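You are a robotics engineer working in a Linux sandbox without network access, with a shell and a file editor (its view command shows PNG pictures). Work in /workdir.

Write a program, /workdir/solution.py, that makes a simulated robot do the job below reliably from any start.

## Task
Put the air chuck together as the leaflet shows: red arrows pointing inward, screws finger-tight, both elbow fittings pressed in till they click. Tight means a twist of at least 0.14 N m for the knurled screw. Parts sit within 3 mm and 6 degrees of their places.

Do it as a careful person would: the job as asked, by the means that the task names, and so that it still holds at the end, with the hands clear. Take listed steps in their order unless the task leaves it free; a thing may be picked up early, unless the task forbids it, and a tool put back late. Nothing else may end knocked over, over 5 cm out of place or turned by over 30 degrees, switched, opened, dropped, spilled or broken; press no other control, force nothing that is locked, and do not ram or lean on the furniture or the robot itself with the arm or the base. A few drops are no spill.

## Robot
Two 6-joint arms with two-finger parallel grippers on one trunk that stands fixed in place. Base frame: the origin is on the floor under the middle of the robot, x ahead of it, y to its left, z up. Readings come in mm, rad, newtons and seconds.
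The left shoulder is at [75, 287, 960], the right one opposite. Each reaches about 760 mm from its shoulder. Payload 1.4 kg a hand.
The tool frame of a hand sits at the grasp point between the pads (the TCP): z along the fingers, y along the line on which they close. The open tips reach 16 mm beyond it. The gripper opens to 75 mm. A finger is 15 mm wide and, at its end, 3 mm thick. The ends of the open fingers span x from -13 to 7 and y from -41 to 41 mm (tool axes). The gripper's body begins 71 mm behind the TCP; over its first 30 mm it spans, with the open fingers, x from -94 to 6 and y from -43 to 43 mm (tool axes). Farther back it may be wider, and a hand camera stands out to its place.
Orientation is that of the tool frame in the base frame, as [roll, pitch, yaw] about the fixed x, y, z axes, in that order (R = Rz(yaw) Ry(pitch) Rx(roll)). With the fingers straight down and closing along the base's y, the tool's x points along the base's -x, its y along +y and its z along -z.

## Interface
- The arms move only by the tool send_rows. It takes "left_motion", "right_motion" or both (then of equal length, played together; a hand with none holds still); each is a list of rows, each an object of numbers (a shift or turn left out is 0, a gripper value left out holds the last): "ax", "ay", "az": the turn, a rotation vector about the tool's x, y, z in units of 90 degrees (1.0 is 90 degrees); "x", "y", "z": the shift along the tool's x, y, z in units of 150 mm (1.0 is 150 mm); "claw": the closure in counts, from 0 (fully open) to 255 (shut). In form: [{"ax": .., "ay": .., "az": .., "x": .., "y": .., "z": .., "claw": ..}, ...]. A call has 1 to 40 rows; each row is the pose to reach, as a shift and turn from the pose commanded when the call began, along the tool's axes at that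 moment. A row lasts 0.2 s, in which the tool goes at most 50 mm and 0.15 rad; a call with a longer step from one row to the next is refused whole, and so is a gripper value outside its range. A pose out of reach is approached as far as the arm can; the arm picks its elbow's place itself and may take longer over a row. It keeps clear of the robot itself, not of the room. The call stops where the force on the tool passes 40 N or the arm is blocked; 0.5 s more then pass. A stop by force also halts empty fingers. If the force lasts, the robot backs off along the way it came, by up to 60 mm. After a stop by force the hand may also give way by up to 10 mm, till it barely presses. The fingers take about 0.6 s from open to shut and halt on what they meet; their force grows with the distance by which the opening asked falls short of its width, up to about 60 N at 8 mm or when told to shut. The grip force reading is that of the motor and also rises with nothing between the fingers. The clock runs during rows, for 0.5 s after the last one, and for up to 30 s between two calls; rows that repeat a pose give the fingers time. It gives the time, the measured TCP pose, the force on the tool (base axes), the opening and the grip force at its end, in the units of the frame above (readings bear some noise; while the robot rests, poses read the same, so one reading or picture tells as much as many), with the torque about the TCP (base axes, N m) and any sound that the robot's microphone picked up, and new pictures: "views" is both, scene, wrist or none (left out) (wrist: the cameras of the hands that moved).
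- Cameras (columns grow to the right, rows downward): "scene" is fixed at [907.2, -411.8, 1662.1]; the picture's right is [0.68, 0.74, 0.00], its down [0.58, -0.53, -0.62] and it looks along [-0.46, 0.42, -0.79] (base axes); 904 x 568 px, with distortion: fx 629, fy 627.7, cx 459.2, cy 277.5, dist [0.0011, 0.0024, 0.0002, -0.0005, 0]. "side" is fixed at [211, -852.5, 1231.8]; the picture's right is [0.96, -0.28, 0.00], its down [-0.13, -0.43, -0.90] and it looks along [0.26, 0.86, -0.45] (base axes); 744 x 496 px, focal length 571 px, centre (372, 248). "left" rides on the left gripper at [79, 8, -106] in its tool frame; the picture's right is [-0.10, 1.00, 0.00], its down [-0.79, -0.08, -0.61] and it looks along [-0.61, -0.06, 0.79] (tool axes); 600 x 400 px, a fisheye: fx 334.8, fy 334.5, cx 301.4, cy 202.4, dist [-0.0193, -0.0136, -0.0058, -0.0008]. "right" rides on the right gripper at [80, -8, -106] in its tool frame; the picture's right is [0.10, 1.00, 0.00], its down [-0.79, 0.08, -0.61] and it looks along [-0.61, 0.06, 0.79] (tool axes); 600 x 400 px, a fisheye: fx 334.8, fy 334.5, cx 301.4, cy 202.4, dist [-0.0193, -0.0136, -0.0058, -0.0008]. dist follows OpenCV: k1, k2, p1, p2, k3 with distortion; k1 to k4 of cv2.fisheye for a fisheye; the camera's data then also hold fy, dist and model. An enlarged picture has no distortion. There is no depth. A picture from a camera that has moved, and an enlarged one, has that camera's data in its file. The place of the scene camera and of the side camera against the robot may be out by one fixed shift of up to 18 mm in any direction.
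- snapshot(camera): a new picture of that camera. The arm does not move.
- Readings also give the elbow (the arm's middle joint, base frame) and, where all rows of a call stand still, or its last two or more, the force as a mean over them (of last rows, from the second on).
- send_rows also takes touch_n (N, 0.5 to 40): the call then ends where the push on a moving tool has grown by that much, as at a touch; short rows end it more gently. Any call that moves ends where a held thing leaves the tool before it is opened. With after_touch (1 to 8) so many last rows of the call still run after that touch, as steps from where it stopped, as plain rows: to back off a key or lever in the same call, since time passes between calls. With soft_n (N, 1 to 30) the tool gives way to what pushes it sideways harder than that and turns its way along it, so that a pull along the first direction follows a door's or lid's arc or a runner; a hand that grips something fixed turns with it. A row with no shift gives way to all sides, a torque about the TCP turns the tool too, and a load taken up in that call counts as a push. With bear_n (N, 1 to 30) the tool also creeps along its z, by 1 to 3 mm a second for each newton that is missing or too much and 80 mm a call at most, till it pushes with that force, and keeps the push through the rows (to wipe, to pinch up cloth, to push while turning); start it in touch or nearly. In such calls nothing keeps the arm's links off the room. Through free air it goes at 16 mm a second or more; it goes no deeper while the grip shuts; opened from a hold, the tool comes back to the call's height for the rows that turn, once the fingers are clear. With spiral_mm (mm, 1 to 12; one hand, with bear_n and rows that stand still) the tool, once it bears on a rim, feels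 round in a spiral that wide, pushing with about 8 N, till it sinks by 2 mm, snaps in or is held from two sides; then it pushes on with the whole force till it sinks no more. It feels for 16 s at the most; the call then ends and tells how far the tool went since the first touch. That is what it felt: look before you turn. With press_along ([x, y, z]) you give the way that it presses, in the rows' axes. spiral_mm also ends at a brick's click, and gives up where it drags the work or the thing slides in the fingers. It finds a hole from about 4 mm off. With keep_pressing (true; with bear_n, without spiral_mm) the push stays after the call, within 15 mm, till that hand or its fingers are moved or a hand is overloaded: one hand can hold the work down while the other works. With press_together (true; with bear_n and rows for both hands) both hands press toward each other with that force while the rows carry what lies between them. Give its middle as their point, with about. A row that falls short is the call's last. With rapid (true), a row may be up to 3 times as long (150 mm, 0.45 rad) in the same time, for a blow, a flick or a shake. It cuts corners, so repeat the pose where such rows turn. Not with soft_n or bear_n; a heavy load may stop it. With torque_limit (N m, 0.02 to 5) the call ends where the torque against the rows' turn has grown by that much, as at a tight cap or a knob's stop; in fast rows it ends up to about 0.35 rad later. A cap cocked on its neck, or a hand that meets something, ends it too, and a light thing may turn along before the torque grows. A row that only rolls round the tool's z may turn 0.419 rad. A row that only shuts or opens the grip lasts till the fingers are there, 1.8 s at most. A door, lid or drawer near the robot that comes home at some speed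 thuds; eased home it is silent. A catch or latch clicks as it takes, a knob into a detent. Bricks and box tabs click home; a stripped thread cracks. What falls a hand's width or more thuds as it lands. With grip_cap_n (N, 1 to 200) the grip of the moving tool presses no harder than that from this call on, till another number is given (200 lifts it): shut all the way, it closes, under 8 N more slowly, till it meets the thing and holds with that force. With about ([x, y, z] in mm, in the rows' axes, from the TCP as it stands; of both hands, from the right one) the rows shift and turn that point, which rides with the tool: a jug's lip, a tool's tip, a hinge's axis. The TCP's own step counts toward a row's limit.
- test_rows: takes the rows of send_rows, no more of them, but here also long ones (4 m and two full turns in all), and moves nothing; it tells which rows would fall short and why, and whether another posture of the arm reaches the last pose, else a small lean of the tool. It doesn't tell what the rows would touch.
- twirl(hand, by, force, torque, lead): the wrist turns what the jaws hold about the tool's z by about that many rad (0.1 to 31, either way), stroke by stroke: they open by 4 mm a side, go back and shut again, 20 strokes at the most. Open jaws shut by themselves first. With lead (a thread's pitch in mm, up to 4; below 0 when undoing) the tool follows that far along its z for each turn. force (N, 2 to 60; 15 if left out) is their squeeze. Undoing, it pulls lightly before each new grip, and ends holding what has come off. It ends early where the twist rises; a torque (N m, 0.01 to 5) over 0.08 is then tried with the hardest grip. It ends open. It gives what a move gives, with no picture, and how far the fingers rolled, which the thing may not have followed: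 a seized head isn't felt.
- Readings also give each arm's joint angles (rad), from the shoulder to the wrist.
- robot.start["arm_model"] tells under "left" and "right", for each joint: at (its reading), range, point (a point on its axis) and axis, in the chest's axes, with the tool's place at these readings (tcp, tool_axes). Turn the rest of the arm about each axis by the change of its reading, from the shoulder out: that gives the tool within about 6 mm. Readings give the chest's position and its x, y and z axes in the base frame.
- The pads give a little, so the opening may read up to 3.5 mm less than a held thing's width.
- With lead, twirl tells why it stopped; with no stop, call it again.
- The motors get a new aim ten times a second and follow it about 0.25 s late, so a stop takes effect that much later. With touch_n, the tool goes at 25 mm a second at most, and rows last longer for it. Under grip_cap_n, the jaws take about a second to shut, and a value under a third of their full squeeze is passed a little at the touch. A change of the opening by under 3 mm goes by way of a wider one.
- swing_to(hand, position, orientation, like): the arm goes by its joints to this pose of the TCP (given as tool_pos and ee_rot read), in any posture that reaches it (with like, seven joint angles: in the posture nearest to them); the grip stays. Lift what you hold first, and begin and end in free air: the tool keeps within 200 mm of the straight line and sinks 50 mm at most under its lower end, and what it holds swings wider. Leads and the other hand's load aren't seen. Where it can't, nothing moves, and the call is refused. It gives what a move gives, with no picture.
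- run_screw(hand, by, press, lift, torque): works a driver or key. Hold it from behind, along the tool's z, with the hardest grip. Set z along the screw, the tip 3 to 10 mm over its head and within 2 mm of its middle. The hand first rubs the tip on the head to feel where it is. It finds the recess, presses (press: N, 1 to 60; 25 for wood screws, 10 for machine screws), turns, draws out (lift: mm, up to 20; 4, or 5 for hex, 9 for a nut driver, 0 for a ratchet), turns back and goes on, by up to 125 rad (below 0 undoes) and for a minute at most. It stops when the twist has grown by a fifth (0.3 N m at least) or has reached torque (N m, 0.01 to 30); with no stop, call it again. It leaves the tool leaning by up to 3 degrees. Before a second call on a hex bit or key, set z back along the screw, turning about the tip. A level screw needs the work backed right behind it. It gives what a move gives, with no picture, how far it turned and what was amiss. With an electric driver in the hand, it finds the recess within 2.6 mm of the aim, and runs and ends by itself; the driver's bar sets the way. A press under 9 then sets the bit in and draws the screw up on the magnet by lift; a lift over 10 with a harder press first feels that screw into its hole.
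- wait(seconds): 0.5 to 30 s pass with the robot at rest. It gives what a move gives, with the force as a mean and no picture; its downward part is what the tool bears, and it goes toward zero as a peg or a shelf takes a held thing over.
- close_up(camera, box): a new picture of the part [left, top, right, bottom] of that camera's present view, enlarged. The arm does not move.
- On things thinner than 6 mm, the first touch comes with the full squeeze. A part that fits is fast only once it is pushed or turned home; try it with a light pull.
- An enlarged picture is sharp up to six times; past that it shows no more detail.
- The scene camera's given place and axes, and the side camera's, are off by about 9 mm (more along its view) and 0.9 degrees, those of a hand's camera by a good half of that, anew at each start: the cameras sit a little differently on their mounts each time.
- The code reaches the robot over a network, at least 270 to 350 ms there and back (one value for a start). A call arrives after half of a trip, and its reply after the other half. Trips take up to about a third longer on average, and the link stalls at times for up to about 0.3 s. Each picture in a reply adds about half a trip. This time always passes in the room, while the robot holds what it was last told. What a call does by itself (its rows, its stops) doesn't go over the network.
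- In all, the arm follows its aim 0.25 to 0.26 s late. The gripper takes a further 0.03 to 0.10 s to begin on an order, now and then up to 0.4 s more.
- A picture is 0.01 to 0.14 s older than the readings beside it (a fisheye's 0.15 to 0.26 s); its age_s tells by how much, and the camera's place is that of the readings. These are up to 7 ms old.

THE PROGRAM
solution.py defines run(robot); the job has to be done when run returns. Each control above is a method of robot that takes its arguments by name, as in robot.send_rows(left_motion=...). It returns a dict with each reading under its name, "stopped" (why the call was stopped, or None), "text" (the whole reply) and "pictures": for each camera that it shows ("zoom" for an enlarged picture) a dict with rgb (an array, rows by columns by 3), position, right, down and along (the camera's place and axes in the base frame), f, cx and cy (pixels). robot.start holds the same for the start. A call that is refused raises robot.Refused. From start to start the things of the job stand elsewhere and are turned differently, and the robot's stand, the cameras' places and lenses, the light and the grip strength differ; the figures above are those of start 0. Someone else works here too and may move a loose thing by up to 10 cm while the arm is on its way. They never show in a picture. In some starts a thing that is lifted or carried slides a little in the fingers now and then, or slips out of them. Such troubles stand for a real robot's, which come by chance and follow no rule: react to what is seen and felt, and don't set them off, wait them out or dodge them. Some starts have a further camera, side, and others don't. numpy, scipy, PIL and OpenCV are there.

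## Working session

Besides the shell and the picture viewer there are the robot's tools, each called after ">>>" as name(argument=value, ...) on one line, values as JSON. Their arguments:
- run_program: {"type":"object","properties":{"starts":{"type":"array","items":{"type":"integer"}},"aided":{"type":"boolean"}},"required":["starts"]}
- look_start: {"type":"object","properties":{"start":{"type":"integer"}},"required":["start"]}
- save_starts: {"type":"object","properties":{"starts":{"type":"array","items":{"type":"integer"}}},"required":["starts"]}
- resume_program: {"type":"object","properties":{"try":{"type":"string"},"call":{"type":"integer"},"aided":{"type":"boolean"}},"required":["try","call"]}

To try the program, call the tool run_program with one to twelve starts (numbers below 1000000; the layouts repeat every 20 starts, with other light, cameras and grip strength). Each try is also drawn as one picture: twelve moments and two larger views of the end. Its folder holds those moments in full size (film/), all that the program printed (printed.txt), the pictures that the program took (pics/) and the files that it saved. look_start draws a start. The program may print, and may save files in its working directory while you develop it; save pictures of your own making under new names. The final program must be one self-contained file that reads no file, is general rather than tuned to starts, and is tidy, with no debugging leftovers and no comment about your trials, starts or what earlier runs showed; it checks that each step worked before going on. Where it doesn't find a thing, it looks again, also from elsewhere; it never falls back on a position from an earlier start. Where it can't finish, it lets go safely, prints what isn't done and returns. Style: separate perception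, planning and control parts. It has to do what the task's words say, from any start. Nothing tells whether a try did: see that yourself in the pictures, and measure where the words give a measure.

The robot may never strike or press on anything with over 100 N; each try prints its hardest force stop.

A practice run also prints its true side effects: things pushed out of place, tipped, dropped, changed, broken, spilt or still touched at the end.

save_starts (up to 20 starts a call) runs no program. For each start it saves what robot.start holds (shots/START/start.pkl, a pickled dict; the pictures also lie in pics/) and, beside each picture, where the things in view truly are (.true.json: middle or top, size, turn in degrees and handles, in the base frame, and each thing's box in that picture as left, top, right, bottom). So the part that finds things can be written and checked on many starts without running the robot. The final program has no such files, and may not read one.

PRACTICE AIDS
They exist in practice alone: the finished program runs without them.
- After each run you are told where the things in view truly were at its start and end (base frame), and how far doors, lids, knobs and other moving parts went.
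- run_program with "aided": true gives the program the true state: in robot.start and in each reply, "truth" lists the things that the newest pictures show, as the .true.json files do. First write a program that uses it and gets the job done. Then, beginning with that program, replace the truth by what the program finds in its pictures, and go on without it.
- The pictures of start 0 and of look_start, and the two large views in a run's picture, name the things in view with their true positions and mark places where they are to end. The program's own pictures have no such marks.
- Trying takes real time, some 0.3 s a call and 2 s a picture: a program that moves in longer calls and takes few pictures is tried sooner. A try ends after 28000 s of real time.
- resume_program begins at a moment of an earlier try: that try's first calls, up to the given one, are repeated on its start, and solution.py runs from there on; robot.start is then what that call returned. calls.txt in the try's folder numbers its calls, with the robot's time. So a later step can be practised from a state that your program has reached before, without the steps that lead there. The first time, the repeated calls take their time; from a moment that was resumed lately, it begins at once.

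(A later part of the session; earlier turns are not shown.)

>>> run_program(starts=[0,3])

```text
start 0: the program ran to its end; ended at 150 s after 45 calls; force stops 0; side effects: none; picture: runs/012_start0/film.png
truly, at the start (base frame, mm): green spring middle [411.0, 381.0, 768.0], turned -90.0 degrees; green spring middle [411.0, 326.0, 768.0], turned -90.0 degrees; green spring middle [412.0, 271.0, 768.0], turned -90.0 degrees; bronze piston middle [619.0, 408.0, 748.0], turned -96.0 degrees; wedge slide middle [436.0, 212.0, 764.0], turned 4.0 degrees; wedge slide middle [437.0, 160.0, 764.0], turned -4.0 degrees; red seal ring middle [642.0, 214.0, 757.0], turned -100.0 degrees; chuck cover middle [595.0, -257.0, 759.0], turned -101.0 degrees; locating block middle [392.0, -203.0, 769.0], turned 3.0 degrees; locating block middle [392.0, -247.0, 769.0], turned -3.0 degrees; locating block middle [392.0, -291.0, 769.0], turned 3.0 degrees; locating block middle [392.0, -335.0, 770.0], turned -3.0 degrees; knurled screw middle [448.0, -218.0, 761.0], turned -90.0 degrees; knurled screw middle [448.0, -288.0, 761.0], turned -90.0 degrees; knurled screw middle [448.0, -358.0, 761.0], turned -90.0 degrees; knurled screw middle [447.0, -428.0, 761.0], turned -90.0 degrees
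truly, at the end (base frame, mm): green spring middle [411.0, 381.0, 768.0], turned -90.0 degrees; green spring middle [411.0, 326.0, 768.0], turned -90.0 degrees; green spring middle [412.0, 271.0, 768.0], turned -90.0 degrees; bronze piston middle [619.0, 408.0, 748.0], turned -96.0 degrees; wedge slide middle [436.0, 212.0, 764.0], turned 4.0 degrees; wedge slide middle [437.0, 160.0, 764.0], turned -4.0 degrees; red seal ring middle [642.0, 214.0, 757.0], turned -100.0 degrees; chuck cover middle [595.0, -257.0, 759.0], turned -101.0 degrees; locating block middle [392.0, -203.0, 769.0], turned 3.0 degrees; locating block middle [392.0, -247.0, 769.0], turned -3.0 degrees; locating block middle [392.0, -291.0, 769.0], turned 3.0 degrees; locating block middle [392.0, -335.0, 770.0], turned -3.0 degrees; knurled screw middle [448.0, -218.0, 761.0], turned -90.0 degrees; knurled screw middle [448.0, -288.0, 761.0], turned -90.0 degrees; knurled screw middle [448.0, -358.0, 761.0], turned -90.0 degrees; knurled screw middle [447.0, -428.0, 761.0], turned -90.0 degrees
^^^
  File "solution.py", line 1792, in one
    H.take(th,m);checkpoint(cell,'held%d'%len(cell.fitted));H.insert(hand,m.goal,m.hold.short);t=H.let_go(hand,m.spare,kind.depth+(50 if kind is SPRING else 25));t.T=m.goal
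    ~~~~~~^^^^^^
  File "solution.py", line 1601, in take
    self.look_at(hand, thing, 3)
    ~~~~~~~~~~~~^^^^^^^^^^^^^^^^
  File "solution.py", line 1583, in look_at
    raise Failure(f'the {thing.kind.name} is not where it was')
<run_path>.Failure: the spring is not where it was

start 3: the program ran to its end; ended at 297 s after 101 calls; force stops 0; side effects: none; picture: runs/012_start3/film.png
truly, at the start (base frame, mm): green spring middle [382.0, 425.0, 768.0], turned -87.0 degrees; green spring middle [384.0, 370.0, 768.0], turned -87.0 degrees; green spring middle [387.0, 315.0, 768.0], turned -87.0 degrees; bronze piston middle [689.0, 373.0, 748.0], turned -81.0 degrees; wedge slide middle [414.0, 257.0, 764.0], turned 7.0 degrees; wedge slide middle [416.0, 205.0, 764.0], turned -1.0 degrees; red seal ring middle [622.0, 204.0, 757.0], turned -101.0 degrees; chuck cover middle [638.0, -250.0, 759.0], turned -76.0 degrees; locating block middle [383.0, -186.0, 769.0], turned 11.0 degrees; locating block middle [390.0, -229.0, 769.0], turned 5.0 degrees; locating block middle [396.0, -273.0, 769.0], turned 11.0 degrees; locating block middle [402.0, -317.0, 770.0], turned 5.0 degrees; knurled screw middle [441.0, -193.0, 761.0], turned -82.0 degrees; knurled screw middle [451.0, -262.0, 761.0], turned -82.0 degrees; knurled screw middle [461.0, -331.0, 761.0], turned -82.0 degrees; knurled screw middle [471.0, -401.0, 761.0], turned -82.0 degrees
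truly, at the end (base frame, mm): green spring middle [382.0, 425.0, 768.0], turned -87.0 degrees; green spring middle [552.0, -24.0, 762.0], turned -122.0 degrees; green spring middle [593.0, 0.0, 762.0], turned -43.0 degrees; bronze piston middle [689.0, 373.0, 748.0], turned -81.0 degrees; wedge slide middle [414.0, 257.0, 764.0], turned 7.0 degrees; wedge slide middle [416.0, 205.0, 764.0], turned -1.0 degrees; red seal ring middle [622.0, 204.0, 757.0], turned -101.0 degrees; chuck cover middle [638.0, -250.0, 759.0], turned -76.0 degrees; locating block middle [383.0, -186.0, 769.0], turned 11.0 degrees; locating block middle [390.0, -229.0, 769.0], turned 5.0 degrees; locating block middle [396.0, -273.0, 769.0], turned 11.0 degrees; locating block middle [402.0, -317.0, 770.0], turned 5.0 degrees; knurled screw middle [441.0, -193.0, 761.0], turned -82.0 degrees; knurled screw middle [451.0, -262.0, 761.0], turned -82.0 degrees; knurled screw middle [461.0, -331.0, 761.0], turned -82.0 degrees; knurled screw middle [471.0, -401.0, 761.0], turned -82.0 degrees
```

```bash
cd /workdir && ls src dev runs && wc -l src/*.py && cat runs/012_start0/log.txt
```

```text
dev:
S.py
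build.py
chuck0.py
chuckd.pkl
chuckviews.pkl
dimfit.py
exp.py
h.py
kin.py
kin0.py
ld.py
lib0.py
m0.png
m1.png
mont.py
obs.pkl
p1.py
parfit.py
pf.py
r1.py
r2.py
r3.py
recal.py
rect.py
shp.py
t.png
t1.py
t2.png
t2.py
t3.py
t4.py
t5.py
t6.py
t7.py
tile.py
tipsd.pkl
v1.py
v2.py
v3.py
v4.py
v5.py
v6.py
v7.py
v8.py
x1.py
x2.py
x3.py
x4.py
xa.py

runs:
002_start0
003_start0
004_start0
004_start1
004_start2
005_start0
005_start20
005_start40
006_start0
007_start0
007_start1
008_start1
009_start1
010_start1
011_start3
011_start5
011_start6
012_start0
012_start3

src:
a_base.py
b_arm.py
c_track.py
d_shapes.py
e_kinds.py
e_plan.py
f_hand.py
g_cell.py
h_handle.py
   88 src/a_base.py
  174 src/b_arm.py
  228 src/c_track.py
  397 src/d_shapes.py
  136 src/e_kinds.py
  144 src/e_plan.py
  217 src/f_hand.py
  172 src/g_cell.py
  184 src/h_handle.py
 1740 total
[1 4]    follow left err [-2.65  2.78 -2.65  4.68  7.08 -1.95] way [-1.  1. -1. -1.  1. -1.] run [-702.24  193.37  -42.94 -146.34   11.09 -698.1 ]
[2 8]    follow right err [-1.76  2.96  4.48  1.5   0.09 -2.42] way [-1.  1.  1. -1. -1. -1.] run [-477.31  176.22    6.21 -158.98   -6.61 -476.24]
[4 9] tips left 75 0.98369278234787 [-8.69 -0.92 -3.96  0.48 -0.74  0.17]
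[6 13] tips left 25 0.980384380304777 [-8.71 -0.88 -3.94  0.52 -0.64  0.24]
[7 18]    follow left err [ 1.6   7.51 -8.98  8.09  2.43  5.13] way [ 1.  1. -1. -1.  1.  1.] run [ 563.53  390.82 -402.41 -386.82    4.89   36.96]
[8 18] body left share 0.84 1059 off [ 2.13 -7.54  0.91 -4.07 -0.09  4.65]
[9 25]    follow left err [ 1.42 -0.61 -0.25 -5.8   2.61  2.36] way [-1.    1.   -0.94 -1.   -1.   -1.  ] run [ -251.37   151.62    -0.03   -41.51  -660.58 -1096.5 ]
[10 25] body left share 0.84 868 off [-2.45 -0.66 -4.71  1.55  2.28 -0.63]
[11 33]    follow left err [-1.75 -3.88  9.57 -3.48 -3.92 -5.21] way [ 1. -1.  1. -1.  1.  1.] run [ 403.34  -31.58   64.08 -110.07 1088.69 1980.96]
[12 33] body left share 0.85 885 off [ 0.05 -0.21  0.9  -0.2   0.05  0.03]
[13 39]    follow left err [-1.03 -0.73  2.11  1.04 -0.34 -6.35] way [-1.    0.76  0.98 -1.   -1.   -1.  ] run [-153.9    -0.     -0.02 -343.31    0.   -797.22]
[14 39] body left share 0.81 782 off [ 0.3  -0.68  1.8  -0.25 -0.2  -0.02]
[15 44]    follow left err [ 0.53 -2.31  2.63 -6.61 -1.1   4.21] way [-1. -1. -1.  1. -1. -1.] run [ -69.32  -12.73 -217.14  294.42 -242.51 -436.13]
[16 44] body left share 0.86 951 off [ 1.12 -0.27  0.92 -0.26 -0.12 -0.03]
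[17 51]    follow left err [ 0.29  1.06  4.15  2.62  1.9  -0.24] way [ 1.  -1.   1.   0.9  1.   1. ] run [ 225.82 -253.77  347.07   -0.1   450.1  1003.08]
[18 51] body left share 0.87 854 off [-0.44  0.59 -0.06 -0.    0.09  0.02]
[19 57]    follow left err [ 0.14 -7.42 -1.63 -4.78  2.39 -0.53] way [-1. -1.  1.  1. -1. -1.] run [-715.51 -629.22  525.58  209.35 -227.3  -594.19]
[21 58] tips right 75 1.0212875728649158 [-3.41 -0.28  3.05  0.36 -0.05 -0.13]
[23 63] tips right 25 0.9684742010674872 [-3.37 -0.24  3.05  0.51  0.05 -0.05]
[24 68]    follow right err [-1.02  1.92 -5.97 -1.72  1.11  2.61] way [ 1.  1. -1. -1.  1.  1.] run [ 577.45  386.19 -365.65 -422.51   18.2    51.41]
[25 68] body right share 0.89 1035 off [ 6.   -4.52 -4.16  1.25  0.99 -1.12]
[26 76]    follow right err [  0.39   4.51 -12.63   1.61  -0.06   2.71] way [-1.  1. -1. -1. -1. -1.] run [ -244.43   209.15  -155.92    -3.32  -625.04 -1076.89]
[27 76] body right share 0.87 857 off [ 1.02  0.09 -2.61 -0.32  0.01  0.03]
[28 84]    follow right err [ -1.79  -5.01  17.29 -10.55  -1.98  -4.64] way [ 1. -1.  1. -1.  1.  1.] run [ 372.98    0.     53.19  -84.93 1057.9  1877.72]
[29 84] body right share 0.90 874 off [-0.73  1.55  0.56  0.49  0.17  0.03]
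[30 90]    follow right err [  3.58 -10.17  -7.02  14.24  -4.54   5.01] way [-1.   -0.32  1.   -1.   -1.   -1.  ] run [-147.91    0.68  203.16 -349.43 -447.53 -795.43]
[31 90] body right share 0.87 785 off [-0.25  1.29  0.18  0.07 -0.05  0.01]
[32 96]    follow right err [-2.07 -9.69  2.46  1.96  1.33 -0.79] way [-1. -1. -1.  1. -1. -1.] run [ -71.44   -3.13 -209.13  276.59 -237.22 -447.47]
[33 96] body right share 0.91 960 off [-0.33 -0.1  -0.85  0.07  0.04 -0.01]
[34 102]    follow right err [ 0.31 -2.43  3.71  1.23  0.24  3.51] way [ 1. -1.  1.  1.  1.  1.] run [ 225.46 -255.25  375.65   37.11  443.39 1008.79]
[35 102] body right share 0.90 837 off [-0.04 -1.23 -0.03 -0.01  0.14  0.03]
[36 108]    follow right err [-4.91 -1.96 -4.1  -4.71 -0.72 -8.79] way [-1. -1.  1.  1. -1. -1.] run [-729.54 -673.9   563.9   213.14 -229.72 -609.29]
[36 108]
calibrated
[556.83   6.02 802.55   0.01]
[ -2.29   6.32 -14.19  46.62  23.54 -86.78   0.     0.21   1.36   8.44   5.47   3.     2.89   1.6    1.1   -0.01   1.37   1.15  -0.25  -8.41  -2.16   6.24   1.72  10.07]
[ 22.09   4.62  -2.89  12.28  24.75 -13.96   0.    -0.42   0.86   7.11   5.55   3.     2.12   0.74   0.53   0.7    1.     0.47  -0.34  -1.64  -4.3   -6.85   7.28  -1.08]
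[37 110]    follow left err [-0.71  7.86 -9.18  7.75 -2.64 -2.66] way [ 1.    1.    1.    0.69 -1.   -1.  ] run [ 4.83  3.45 12.2  -0.31 -1.87 -7.72]
[38 110] survey ('spring', 1.0, 403.0, 393.0, 755.0, 0) ('spring', 0.99, 404.0, 337.0, 755.0, 0) ('spring', 0.97, 404.0, 281.0, 755.0, 0) ('slide', 0.75, 426.0, 222.0, 757.0, 5) ('slide', 0.73, 426.0, 170.0, 757.0, -3) ('ring', 1.04, 635.0, 225.0, 750.0, 0) ('piston', 0.45, 608.0, 419.0, 739.0, 0)
[38 110]    shot 1 survey
[39 117]    follow right err [ 0.09  2.02  2.56 -0.33 -0.67 -3.72] way [ 1.   0.9  1.   1.  -1.   1. ] run [ 4.03  1.9   4.16  5.48 -1.12  9.13]
[40 117] survey ('spring', 1.0, 403.0, 393.0, 755.0, 0) ('spring', 0.99, 404.0, 337.0, 755.0, 0) ('spring', 0.97, 404.0, 281.0, 755.0, 0) ('slide', 0.75, 426.0, 222.0, 757.0, 5) ('slide', 0.73, 426.0, 170.0, 757.0, -3) ('ring', 1.04, 635.0, 225.0, 750.0, 0) ('piston', 0.45, 608.0, 419.0, 739.0, 0) ('cover', 0.85, 590.0, -255.0, 749.0, 79) ('screw', 0.97, 445.0, -428.0, 743.0, 0) ('screw', 0.97, 444.0, -357.0, 743.0, 0) ('screw', 0.96, 442.0, -288.0, 743.0, 0) ('screw', 0.95, 441.0, -218.0, 743.0, 0) ('elbow', 0.8, 389.0, -436.0, 756.0, 0) ('elbow', 0.8, 388.0, -385.0, 756.0, 0) ('block', 0.88, 386.0, -291.0, 757.0, 4) ('block', 0.86, 387.0, -335.0, 757.0, -3) ('block', 0.79, 386.0, -248.0, 756.0, -4) ('block', 0.77, 385.0, -204.0, 756.0, 2)
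[40 117]    shot 2 survey
[40 117] CHECKPOINT survey real 226
[40 117] PLAN spring sc 2.96 tilt 36 pick hd -70 place hd -10 16 4.0
[41 144]    follow left err [-3.2   4.91  5.78 -0.59 -1.99  1.97] way [-1.  1.  1. -1. -1. -1.] run [ -139.13   335.73   169.44  -454.62  -612.53 -1314.41]
[42 144]  look spring share 0.73 45 moved [-0.94 -2.37  0.17] yaw -70.2
[42 144]    shot 3 look
[43 147]    follow left err [ 0.93 -0.57 -0.97  6.22 -0.99 -0.16] way [ 1.    1.    1.   -1.    1.   -0.78] run [   8.57   64.69   45.01 -118.7     2.32    0.22]
[44 150]    follow left err [-1.9  -1.24  2.55  0.01  1.41 -1.34] way [-0.08  1.    1.   -1.    1.   -0.61] run [  -1.08   69.28   28.87 -102.31    3.37    0.16]
[45 150]  look spring share 0.49 60 moved [ 1.94 -4.24 -1.12] yaw -69.3
[45 150]    shot 4 look
[45 150] Traceback (most recent call last):
  File "solution.py", line 1784, in run
    try: exp(restore(robot) if STATE else Cell(robot))
         ~~~^^^^^^^^^^^^^^^^^^^^^^^^^^^^^^^^^^^^^^^^^^
  File "solution.py", line 1797, in exp
    for i in(0,2): one(cell,SPRING,flat(*Body.POCKETS[i],-49))
                   ~~~^^^^^^^^^^^^^^^^^^^^^^^^^^^^^^^^^^^^^^^^
  File "solution.py", line 1792, in one
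    H.take(th,m);checkpoint(cell,'held%d'%len(cell.fitted));H.insert(hand,m.goal,m.hold.short);t=H.let_go(hand,m.spare,kind.depth+(50 if kind is SPRING else 25));t.T=m.goal
    ~~~~~~^^^^^^
  File "solution.py", line 1601, in take
    self.look_at(hand, thing, 3)
    ~~~~~~~~~~~~^^^^^^^^^^^^^^^^
  File "solution.py", line 1583, in look_at
    raise Failure(f'the {thing.kind.name} is not where it was')
<run_path>.Failure: the spring is not where it was
```

```bash
cd /workdir && cat src/a_base.py src/b_arm.py src/c_track.py
```

```text
import cv2
import numpy as np
from scipy.spatial.transform import Rotation

# ======================================================================================
# Geometry helpers. Lengths are in mm; a pose is a 4 x 4 matrix.
# ======================================================================================

UP = np.array([0.0, 0.0, 1.0])
DEG = np.pi / 180


def pose(p=(0, 0, 0), R=None):
    T = np.eye(4)
    T[:3, 3] = p
    if R is not None:
        T[:3, :3] = R
    return T


def rot(v):
    return cv2.Rodrigues(np.asarray(v, float))[0]


def rotvec(R):
    return Rotation.from_matrix(R[:3, :3]).as_rotvec()


def yawed(degrees):
    return rot(UP * degrees * DEG)


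def flat(x, y, z, yaw=0.0):
    return pose((x, y, z), yawed(yaw))


def yaw_of(T):
    return np.arctan2(T[1, 0] - T[0, 1], T[0, 0] + T[1, 1]) / DEG


def tilt_of(T):
    return np.arccos(np.clip(T[2, 2], -1, 1)) / DEG


def wrap(degrees, period=360.0):
    return (degrees + period / 2) % period - period / 2


def inv(T):
    return pose(-T[:3, :3].T @ T[:3, 3], T[:3, :3].T)


def apply(T, P):
    return np.asarray(P, float) @ T[:3, :3].T + T[:3, 3]


def twist(d):
    """The pose of a shift d[:3] and a turn d[3:]."""
    return pose(d[:3], rot(d[3:]))


def untwist(T):
    return np.r_[T[:3, 3], rotvec(T)]


def shifted(T, d):
    return pose(T[:3, 3] + d, T[:3, :3])


def turned(T, v, about):
    """T turned by the rotation vector v about a point, both in the base frame."""
    R = rot(v)
    return pose(about - R @ about, R) @ T


def norm(v):
    return float(np.linalg.norm(v))


def unit(v):
    return np.asarray(v, float) / max(norm(v), 1e-9)


def spread(shift, turn):
    """Information matrix of a pose with these standard deviations (mm, degrees)."""
    s = np.r_[np.broadcast_to(shift, 3), np.broadcast_to(turn, 3) * DEG]
    return np.diag(1 / s ** 2)


# ======================================================================================
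# The robot's own geometry, and its calibration from pictures of the chuck body
# ======================================================================================

UPPER_ARM, FOREARM, FOREARM_BEND, WRIST_LINK = 264.0, np.hypot(60, 245), np.arctan2(60, 245), 74.0
WRIST_IN_TOOL = np.array([-44.0, 0.0, -166.3])
JOINT_LOW = np.array([-2.5, -1.4, 0.42, -1.50, 0.15, -2.02])
JOINT_HIGH = np.array([2.5, 2.0, 2.90, 1.50, 2.98, 2.02])


def tool_turn(heading, tilt):
    """Fingers down, leaning by tilt so that they point toward heading; they close on the level."""
    return yawed(heading) @ rot([0, -tilt * DEG, 0]) @ np.diag([-1.0, 1.0, -1.0])


def heading_of(T):
    return np.arctan2(-T[0, 1], T[1, 1]) / DEG


class Linkage:
    """Nominal kinematics of one arm."""

    def __init__(self, side):
        g = self.sign = 1.0 if side == 'left' else -1.0
        self.points = np.array([[60, 0, 920], [80, 0, 960], [80, 0, 1224], [20, 0, 1469], [20, 0, 1543],
                                [20, 0, 1543]]) + [0, 300 * g, 0]
        self.axes = np.array([[0, 0, -g], [0, 1, 0], [0, 1, 0], [0, 1, 0], [-g, 0, 0], [0, 1, 0]])
        R = np.array([[1, 0, 0], [0, 0, -g], [0, g, 0]])
        self.tool = pose(self.points[5] - R @ WRIST_IN_TOOL, R)

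    def frames(self, q):
        """The tool's pose, and a point and the axis of each joint."""
        R, p, points, axes = np.eye(3), np.zeros(3), [], []
        for point, axis, angle in zip(self.points, self.axes, q):
            points.append(R @ point + p)
            axes.append(R @ axis)
            R = R @ rot(axis * angle)
            p = points[-1] - R @ point
        return pose(p, R) @ self.tool, np.array(points), np.array(axes)

    def forward(self, q):
        return self.frames(q)[0]

    def jacobian(self, q, at):
        _, points, axes = self.frames(q)
        return np.vstack([np.cross(axes, at - points).T, axes.T])

    def inverse(self, T):
        """Joint angles for a tool pose; the arm comes out straight if the pose is too far."""
        g, x, z = self.sign, T[:3, 0], T[:3, 2]
        wrist = apply(T, WRIST_IN_TOOL) - self.points[0] * [1, 1, 0]
        azimuth = np.arctan2(wrist[1], wrist[0])
        out, across = yawed(azimuth / DEG)[:, :2].T
        pitch = np.arctan2(z @ out, z[2]) % (2 * np.pi)
        r = wrist @ out - 20 - WRIST_LINK * np.sin(pitch)
        h = wrist[2] - 960 - WRIST_LINK * np.cos(pitch)
        bend = np.arccos(np.clip((r * r + h * h - UPPER_ARM ** 2 - FOREARM ** 2) / (2 * UPPER_ARM * FOREARM), -1, 1))
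        shoulder = np.arctan2(r, h) - np.arctan2(FOREARM * np.sin(bend), UPPER_ARM + FOREARM * np.cos(bend))
        elbow = bend + FOREARM_BEND
        m = out * np.cos(pitch) - UP * np.sin(pitch)
        return np.array([-g * azimuth, shoulder, elbow, pitch - shoulder - elbow,
                         np.arccos(np.clip(-g * z @ across, -1, 1)), np.arctan2(-g * x @ np.cross(z, m), x @ m)])

    def weight_torques(self, q):
        """Rough torques (N m) of the arm's own weight."""
        T, P, A = self.frames(q)
        centres = np.array([(P[1] + P[2]) / 2, (P[2] + P[3]) / 2, (P[3] + P[4]) / 2, P[4], apply(T, [-44, 0, -90])])
        masses = np.triu(np.tile([1.2, 1.0, 0.5, 0.4, 0.7], (6, 1)), -1)
        levers = masses @ centres - masses.sum(1, keepdims=True) * P
        return np.sum(A * np.cross(levers, -9.81e-3 * UP), axis=1)


def joint_room(q):
    """How far the nearest joint is from its limit (rad); below zero is out of reach."""
    return float(np.min(np.minimum(q - JOINT_LOW, JOINT_HIGH - q)))


class ArmModel:
    """Where the tool and the camera truly are, given what the motors read.

    The unknowns are, per joint, an offset, a sag under weight and a play, and the camera's seat.
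    """

    USUAL = np.r_[np.zeros(6), [0, 0.5, 1, 7, 7, 3], [2.4, 1.2, 0.5, 0.3, 1.6, 0.6], np.zeros(6)] * np.repeat([1e-3, 1], [18, 6])
    SCATTER = np.r_[np.full(6, 0.04), np.array([1, 1, 2, 3, 3, 3, 1.5, 1, 1, 1.5, 1.5, 1.5]) * 1e-3, 4, 4, 8, [0.008] * 3]

    def __init__(self, side, mount):
        self.linkage = Linkage(side)
        self.nominal_mount = mount
        self.values = self.USUAL.copy()

    @property
    def mount(self):
        return self.nominal_mount @ twist(self.values[18:])

    def effects(self, q, strain):
        return np.array([np.ones(6), self.linkage.weight_torques(q), -np.tanh(strain / 0.002)])

    def true_joints(self, q, strain):
        return q + np.sum(self.effects(q, strain) * self.values[:18].reshape(3, 6), axis=0)

    def tool(self, q, strain=np.zeros(6)):
        return self.linkage.forward(self.true_joints(q, strain))

    def room(self, T):
        """How far the tool pose T keeps the joints from their limits."""
        return joint_room(self.linkage.inverse(T) - self.values[:6])

    def joints(self, T, strain=np.zeros(6)):
        """The readings at which the tool truly has the pose T."""
        q = true = self.linkage.inverse(T)
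        q = q - self.values[:6]
        return q + true - self.true_joints(q, strain)


def screws_of(points, axes):
    """Twists about the origin of turns about these lines, as columns."""
    return np.vstack([np.cross(points, axes).T, axes.T])


class Calibration:
    """Least-squares fit of both arms' models and of the chuck body's place to all sightings of it."""

    def __init__(self, models, place):
        self.models, self.sightings, self.seats = models, [], {}
        self.guess = np.r_[place, 0.0]
        self.place = self.guess.copy()

    @property
    def body(self):
        return flat(*self.place[:3], self.place[3] / DEG)

    def add(self, side, q, strain, camera_in_body, info):
        self.sightings.append((side, q, strain, camera_in_body, np.linalg.inv(info + spread(30, 10))))
        for _ in range(4 if len(self.sightings) < 12 else 1):
            self.improve()

    def add_seat(self, side, camera_in_tool, info):
        """Takes in a sighting of the hand's own fingers."""
        covariance = np.linalg.inv(info + spread(30, 10)) + np.linalg.inv(spread(0.2, 0.7))
        self.seats[side] = camera_in_tool, np.linalg.inv(covariance)
        for _ in range(2):
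            self.improve()

    def improve(self):
        sides = list(self.models)
        scatter = np.r_[ArmModel.SCATTER, ArmModel.SCATTER, 60, 60, 2, 0.2]
        off = np.concatenate([self.models[s].values - ArmModel.USUAL for s in sides] + [self.place - self.guess])
        H, pull, to_body = np.diag(scatter ** -2.0), -off / scatter ** 2, inv(self.body)
        for side, q, strain, seen, covariance in self.sightings:
            model, first = self.models[side], 24 * sides.index(side)
            T, P, A = model.linkage.frames(model.true_joints(q, strain))
            camera = to_body @ T @ model.mount
            joints = screws_of(apply(to_body, P), A @ to_body[:3, :3].T)
            J = np.zeros((6, 52))
            J[:, first:first + 18] = np.tile(joints, 3) * model.effects(q, strain).ravel()
            J[:3, first + 18:first + 21] = camera[:3, :3]
            J[:, first + 21:first + 24] = screws_of(camera[:3, 3], camera[:3, :3].T)
            J[:3, 48:51], J[5, 51] = -to_body[:3, :3], -1
            error = untwist(seen @ inv(camera))
            W = np.linalg.inv(4 * covariance + 1e-6 * joints @ joints.T + np.linalg.inv(spread(0.2, 0.05)))
            W = W / (1 + error @ W @ error / 40) if len(self.sightings) > 10 else W
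            H += J.T @ W @ J
            pull += J.T @ W @ error
        for side, (seen, W) in self.seats.items():
            mount, first = self.models[side].mount, 24 * sides.index(side) + 18
            J = np.c_[np.r_[mount[:3, :3], np.zeros((3, 3))], screws_of(mount[:3, 3], mount[:3, :3].T)]
            H[first:first + 6, first:first + 6] += J.T @ W @ J
            pull[first:first + 6] += J.T @ W @ untwist(seen @ inv(mount))
        step = np.linalg.solve(H, pull)
        for k, side in enumerate(sides):
            self.models[side].values += step[24 * k:24 * k + 24]
        self.place += step[48:]

# ======================================================================================
# Perception: fitting a shape's edges to a picture
# ======================================================================================


class View:
    """A picture without distortion, the pose of its camera, and what may hide things in it."""

    def __init__(self, picture, camera, blockers=()):
        self.rgb = np.ascontiguousarray(picture['rgb'])
        self.f = float(picture['f'])
        self.centre = np.array([picture['cx'], picture['cy']], float) - 0.5
        self.size = np.array(self.rgb.shape[1::-1])
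        self.camera = camera
        self.blockers = list(blockers)
        self.kept = {}

    def project(self, P):
        X = apply(inv(self.camera), P)
        return X[..., :2] / np.maximum(X[..., 2:], 1.0) * self.f + self.centre

    def ray(self, uv):
        xy = (np.asarray(uv, float) - self.centre) / self.f
        return np.concatenate([xy, np.ones_like(xy[..., :1])], -1) @ self.camera[:3, :3].T

    def on_level(self, uv, z):
        d = self.ray(uv)
        return self.camera[:3, 3] + d * (z - self.camera[2, 3]) / d[..., 2:]

    def contains(self, uv, margin=3):
        return np.all((uv > margin) & (uv < self.size - 1 - margin), axis=-1)

    def scale(self, point):
        """Pixels per mm at a point."""
        return self.f / norm(self.camera[:3, 3] - point)

    def slopes(self, cue, blur):
        """Gradients of a colour cue along columns and along rows."""
        if (cue, blur) not in self.kept:
            soft = cv2.GaussianBlur(cue(self.rgb.astype(np.float32)), (0, 0), blur)
            self.kept[cue, blur] = [np.atleast_3d(cv2.Sobel(soft, cv2.CV_32F, *o) / 8) for o in ((1, 0), (0, 1))]
        return self.kept[cue, blur]

    def edge_maps(self, cue, slack):
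        """For eight directions: how much of an edge there is within slack pixels."""
        if (cue, slack, 'maps') not in self.kept:
            gx, gy = self.slopes(cue, 1.4 if slack > 1 else 0.7)
            maps = []
            for k in range(8):
                c, s = np.float32(np.cos(k * np.pi / 8)), np.float32(np.sin(k * np.pi / 8))
                a, b = np.sum((gx * c + gy * s) ** 2, axis=2), np.sum((gy * c - gx * s) ** 2, axis=2)
                m = a / (a + (4 if slack > 1 else 12)) * np.exp(-b / (0.3 * a + 0.05))
                m = cv2.GaussianBlur(cv2.dilate(m, np.ones((2 * slack + 1,) * 2)), (0, 0), 0.8 * slack + 0.6)
                maps.append(np.pad((m - 0.7 * cv2.blur(m, (8 * slack + 19,) * 2))[1:-1, 1:-1], 1))
            self.kept[cue, slack, 'maps'] = np.array(maps)
        return self.kept[cue, slack, 'maps']


def sample(image, uv):
    uv = np.asarray(uv, np.float32)
    return np.atleast_3d(cv2.remap(image, uv[..., 0], uv[..., 1], cv2.INTER_LINEAR, borderMode=cv2.BORDER_REPLICATE))


def blocked(shape, start, way):
    """Which rays run into the shape's solid."""
    hit, live, gone = np.zeros(len(start), bool), np.arange(len(start)), np.full(len(start), 0.6)
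    for _ in range(14):
        ahead = gone[live, None] + np.array([0, 0.4, 0.9, 1.5]) * (1 + gone[live, None] / 15)
        d = shape.distance(*np.moveaxis(start[live, None] + way[live, None] * ahead[..., None], -1, 0))
        hit[live] = d.min(1) < -0.25
        gone[live] = ahead[:, -1] + np.maximum(d[:, -1], 0.6 + gone[live] / 20)
        live = live[~hit[live] & (gone[live] < 170)]
        if not len(live):
            break
    return hit


def unhidden(eye, P, solids):
    """Which points can be seen from the eye; solids are (shape, pose) pairs."""
    seen = np.ones(len(P), bool)
    for shape, T in solids:
        index = np.flatnonzero(seen)
        start = apply(inv(T), P[index])
        way = apply(inv(T), eye) - start
        way /= np.linalg.norm(way, axis=1, keepdims=True)
        along = -np.einsum('ij,ij->i', start - shape.middle, way)
        closest = start - shape.middle + way * np.maximum(along, 0)[:, None]
        near = np.linalg.norm(closest, axis=1) < shape.radius
        if near.any():
            seen[index[near][blocked(shape, start[near], way[near])]] = False
    return seen


def in_sight(view, P, solids):
    seen = view.contains(view.project(P))
    seen[seen] = unhidden(view.camera[:3, 3], P[seen], solids)
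    return seen


def visible_edges(view, shape, T, others=()):
    P, D, W = shape.edges(apply(inv(T), view.camera[:3, 3]))
    seen = in_sight(view, apply(T, P), [(shape, T), *view.blockers, *others])
    return P[seen], D[seen], W[seen]


def project_edges(view, T, P, D):
    """Pixels and picture normals of edge points, and how a twist of T moves them along those."""
    M = inv(view.camera) @ T
    X, tangent = apply(M, P), D @ M[:3, :3].T
    depth = np.maximum(X[:, 2:], 1.0)
    xy = X[:, :2] / depth
    t = tangent[:, :2] - xy * tangent[:, 2:]
    n = np.c_[-t[:, 1], t[:, 0]] / np.maximum(np.linalg.norm(t, axis=1, keepdims=True), 1e-6)
    g = (np.c_[n, -np.sum(n * xy, 1)] * view.f / depth) @ M[:3, :3]
    return xy * view.f + view.centre, n, np.c_[g, np.cross(P, g)]


def edge_peaks(view, cue, uv, n, reach, blur):
    """Along each normal: the offsets of gradient peaks and their weights, from 0 to 1."""
    offsets = np.arange(-reach - 1, reach + 1.01, 0.5)
    t = np.c_[-n[:, 1], n[:, 0]]
    gx, gy = view.slopes(cue, blur)
    across = along = 0
    for side in (-1.5, 0, 1.5):
        at = (uv + t * side)[:, None] + n[:, None] * offsets[:, None]
        a, b = sample(gx, at), sample(gy, at)
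        across = across + a * n[:, None, :1] + b * n[:, None, 1:]
        along = along + a * t[:, None, :1] + b * t[:, None, 1:]
    if across.shape[2] == 1:
        across = np.maximum(across, 0)
    s, c = np.linalg.norm(across, axis=2) / 5.2, np.linalg.norm(along, axis=2) / 5.2
    left, mid, right = s[:, :-2], s[:, 1:-1], s[:, 2:]
    peak = (mid > left) & (mid >= right)
    fine = 0.25 * (left - right) / np.minimum(left - 2 * mid + right, -1e-6)
    strength = mid ** 2 / (mid ** 2 + (1.6 / blur) ** 2)
    straight = np.exp(-(c[:, 1:-1] / (mid + 0.3)) ** 2 / 0.3)
    return offsets[1:-1] + np.where(peak, fine, 0), np.where(peak, strength * straight, 0)


def match(offsets, weights, moved, width):
    """Mean offset of the peaks near each edge point, and how sure that is."""
    d = offsets - moved[:, None]
    w = weights * np.exp(-0.5 * (d / width) ** 2)
    total = w.sum(1)
    return (w * d).sum(1) / np.maximum(total, 1e-9), total / (total + 0.25)


class Fit:
    """A fitted pose, its information matrix, and the share of the visible edges that were found."""

    def __init__(self, T, info, share, count):
        self.T, self.info, self.share, self.count = T, info, share, count


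def fit_shape(views, shape, T0, prior, reach=2.5, others=(), start=None):
    """Refines the pose T0 (prior: its information matrix); edges may lie reach mm off."""
    views = views if isinstance(views, list) else [views]
    T = (T0 if start is None else start).copy()
    scales = [v.scale(apply(T, shape.middle)) for v in views]
    info, share, count = np.zeros((6, 6)), 0.0, 0
    widths = np.geomspace(reach / 2, 0.12, int(np.ceil(np.log(reach / 0.24) / np.log(1.7))) + 1)
    for stage, width_mm in enumerate(widths):
        if stage in (0, 2):
            edges = [visible_edges(v, shape, T, others) for v in views]
        terms = []
        for view, scale, (P, D, W) in zip(views, scales, edges):
            if len(P) < 6:
                continue
            width = max(width_mm * scale, 0.7)
            uv, n, J = project_edges(view, T, P, D)
            blur = 0.7 if width < 3 else 1.4
            terms.append((J, W, width, *edge_peaks(view, shape.cue, uv, n, int(2.5 * width + 2), blur)))
        if not terms:
            break
        d, off = np.zeros(6), untwist(inv(T0) @ T)
        for _ in range(6):
            info, pull, found = np.zeros((6, 6)), np.zeros(6), []
            for J, W, width, offsets, weights in terms:
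                error, sure = match(offsets, weights, J @ d, width)
                w = W * sure / (1.0 + 0.5 * width) ** 2
                info += J.T @ (J * w[:, None])
                pull += J.T @ (w * error)
                found.append(sure)
            d += np.linalg.solve(info + prior, pull - prior @ (off + d))
        T = T @ twist(d)
        found = np.concatenate(found)
        share, count = float(found.mean() / 0.75), len(found)
    return Fit(T, info, share, count)


def score_places(view, shape, T, shifts, step, others=()):
    """How well the picture's edges agree with the shape at each shift of the pose T."""
    P, D, _ = visible_edges(view, shape, T, others)
    if len(P) < 6:
        return np.zeros(len(shifts))
    P, D = (a[np.linspace(0, len(a) - 1, min(len(a), 160)).astype(int)] for a in (P, D))
    n = project_edges(view, T, P, D)[1]
    bins = np.round(np.arctan2(n[:, 1], n[:, 0]) / np.pi * 8).astype(int) % 8
    uv = np.clip(np.round(view.project(apply(T, P) + shifts[:, None])), 0, view.size - 1).astype(int)
    maps = view.edge_maps(shape.cue, int(step * view.scale(apply(T, shape.middle)) * 0.3))
    return maps[bins, uv[..., 1], uv[..., 0]].mean(1)


def level_grid(xs, ys):
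    return np.stack([*np.meshgrid(xs, ys), np.zeros((len(ys), len(xs)))], -1).reshape(-1, 3)


def distinct(scored, gap, keep, turn=7):
    """The best poses among (score, pose) pairs that differ by more than gap mm or turn degrees."""
    best = []
    for _, T in sorted(scored, key=lambda pair: -pair[0]):
        if all(norm(T[:3, 3] - B[:3, 3]) > gap or norm(rotvec(T @ inv(B))) > turn * DEG for B in best):
            best.append(T)
            if len(best) == keep:
                break
    return best


def search_shape(view, shape, T0, span, yaws=(0,), step=2.0, others=(), keep=3):
    """The best-matching poses among level shifts of T0 by up to span mm and turns by yaws."""
    side = np.arange(-span, span + step / 2, step)
    shifts, scored = level_grid(side, side), []
    for yaw in yaws:
        T = turned(T0, UP * yaw * DEG, apply(T0, shape.middle))
        score = score_places(view, shape, T, shifts, step, others)
        scored += [(score[i], shifted(T, shifts[i])) for i in np.argsort(-score)[:12]]
    return distinct(scored, 1.5 * step, keep)
```

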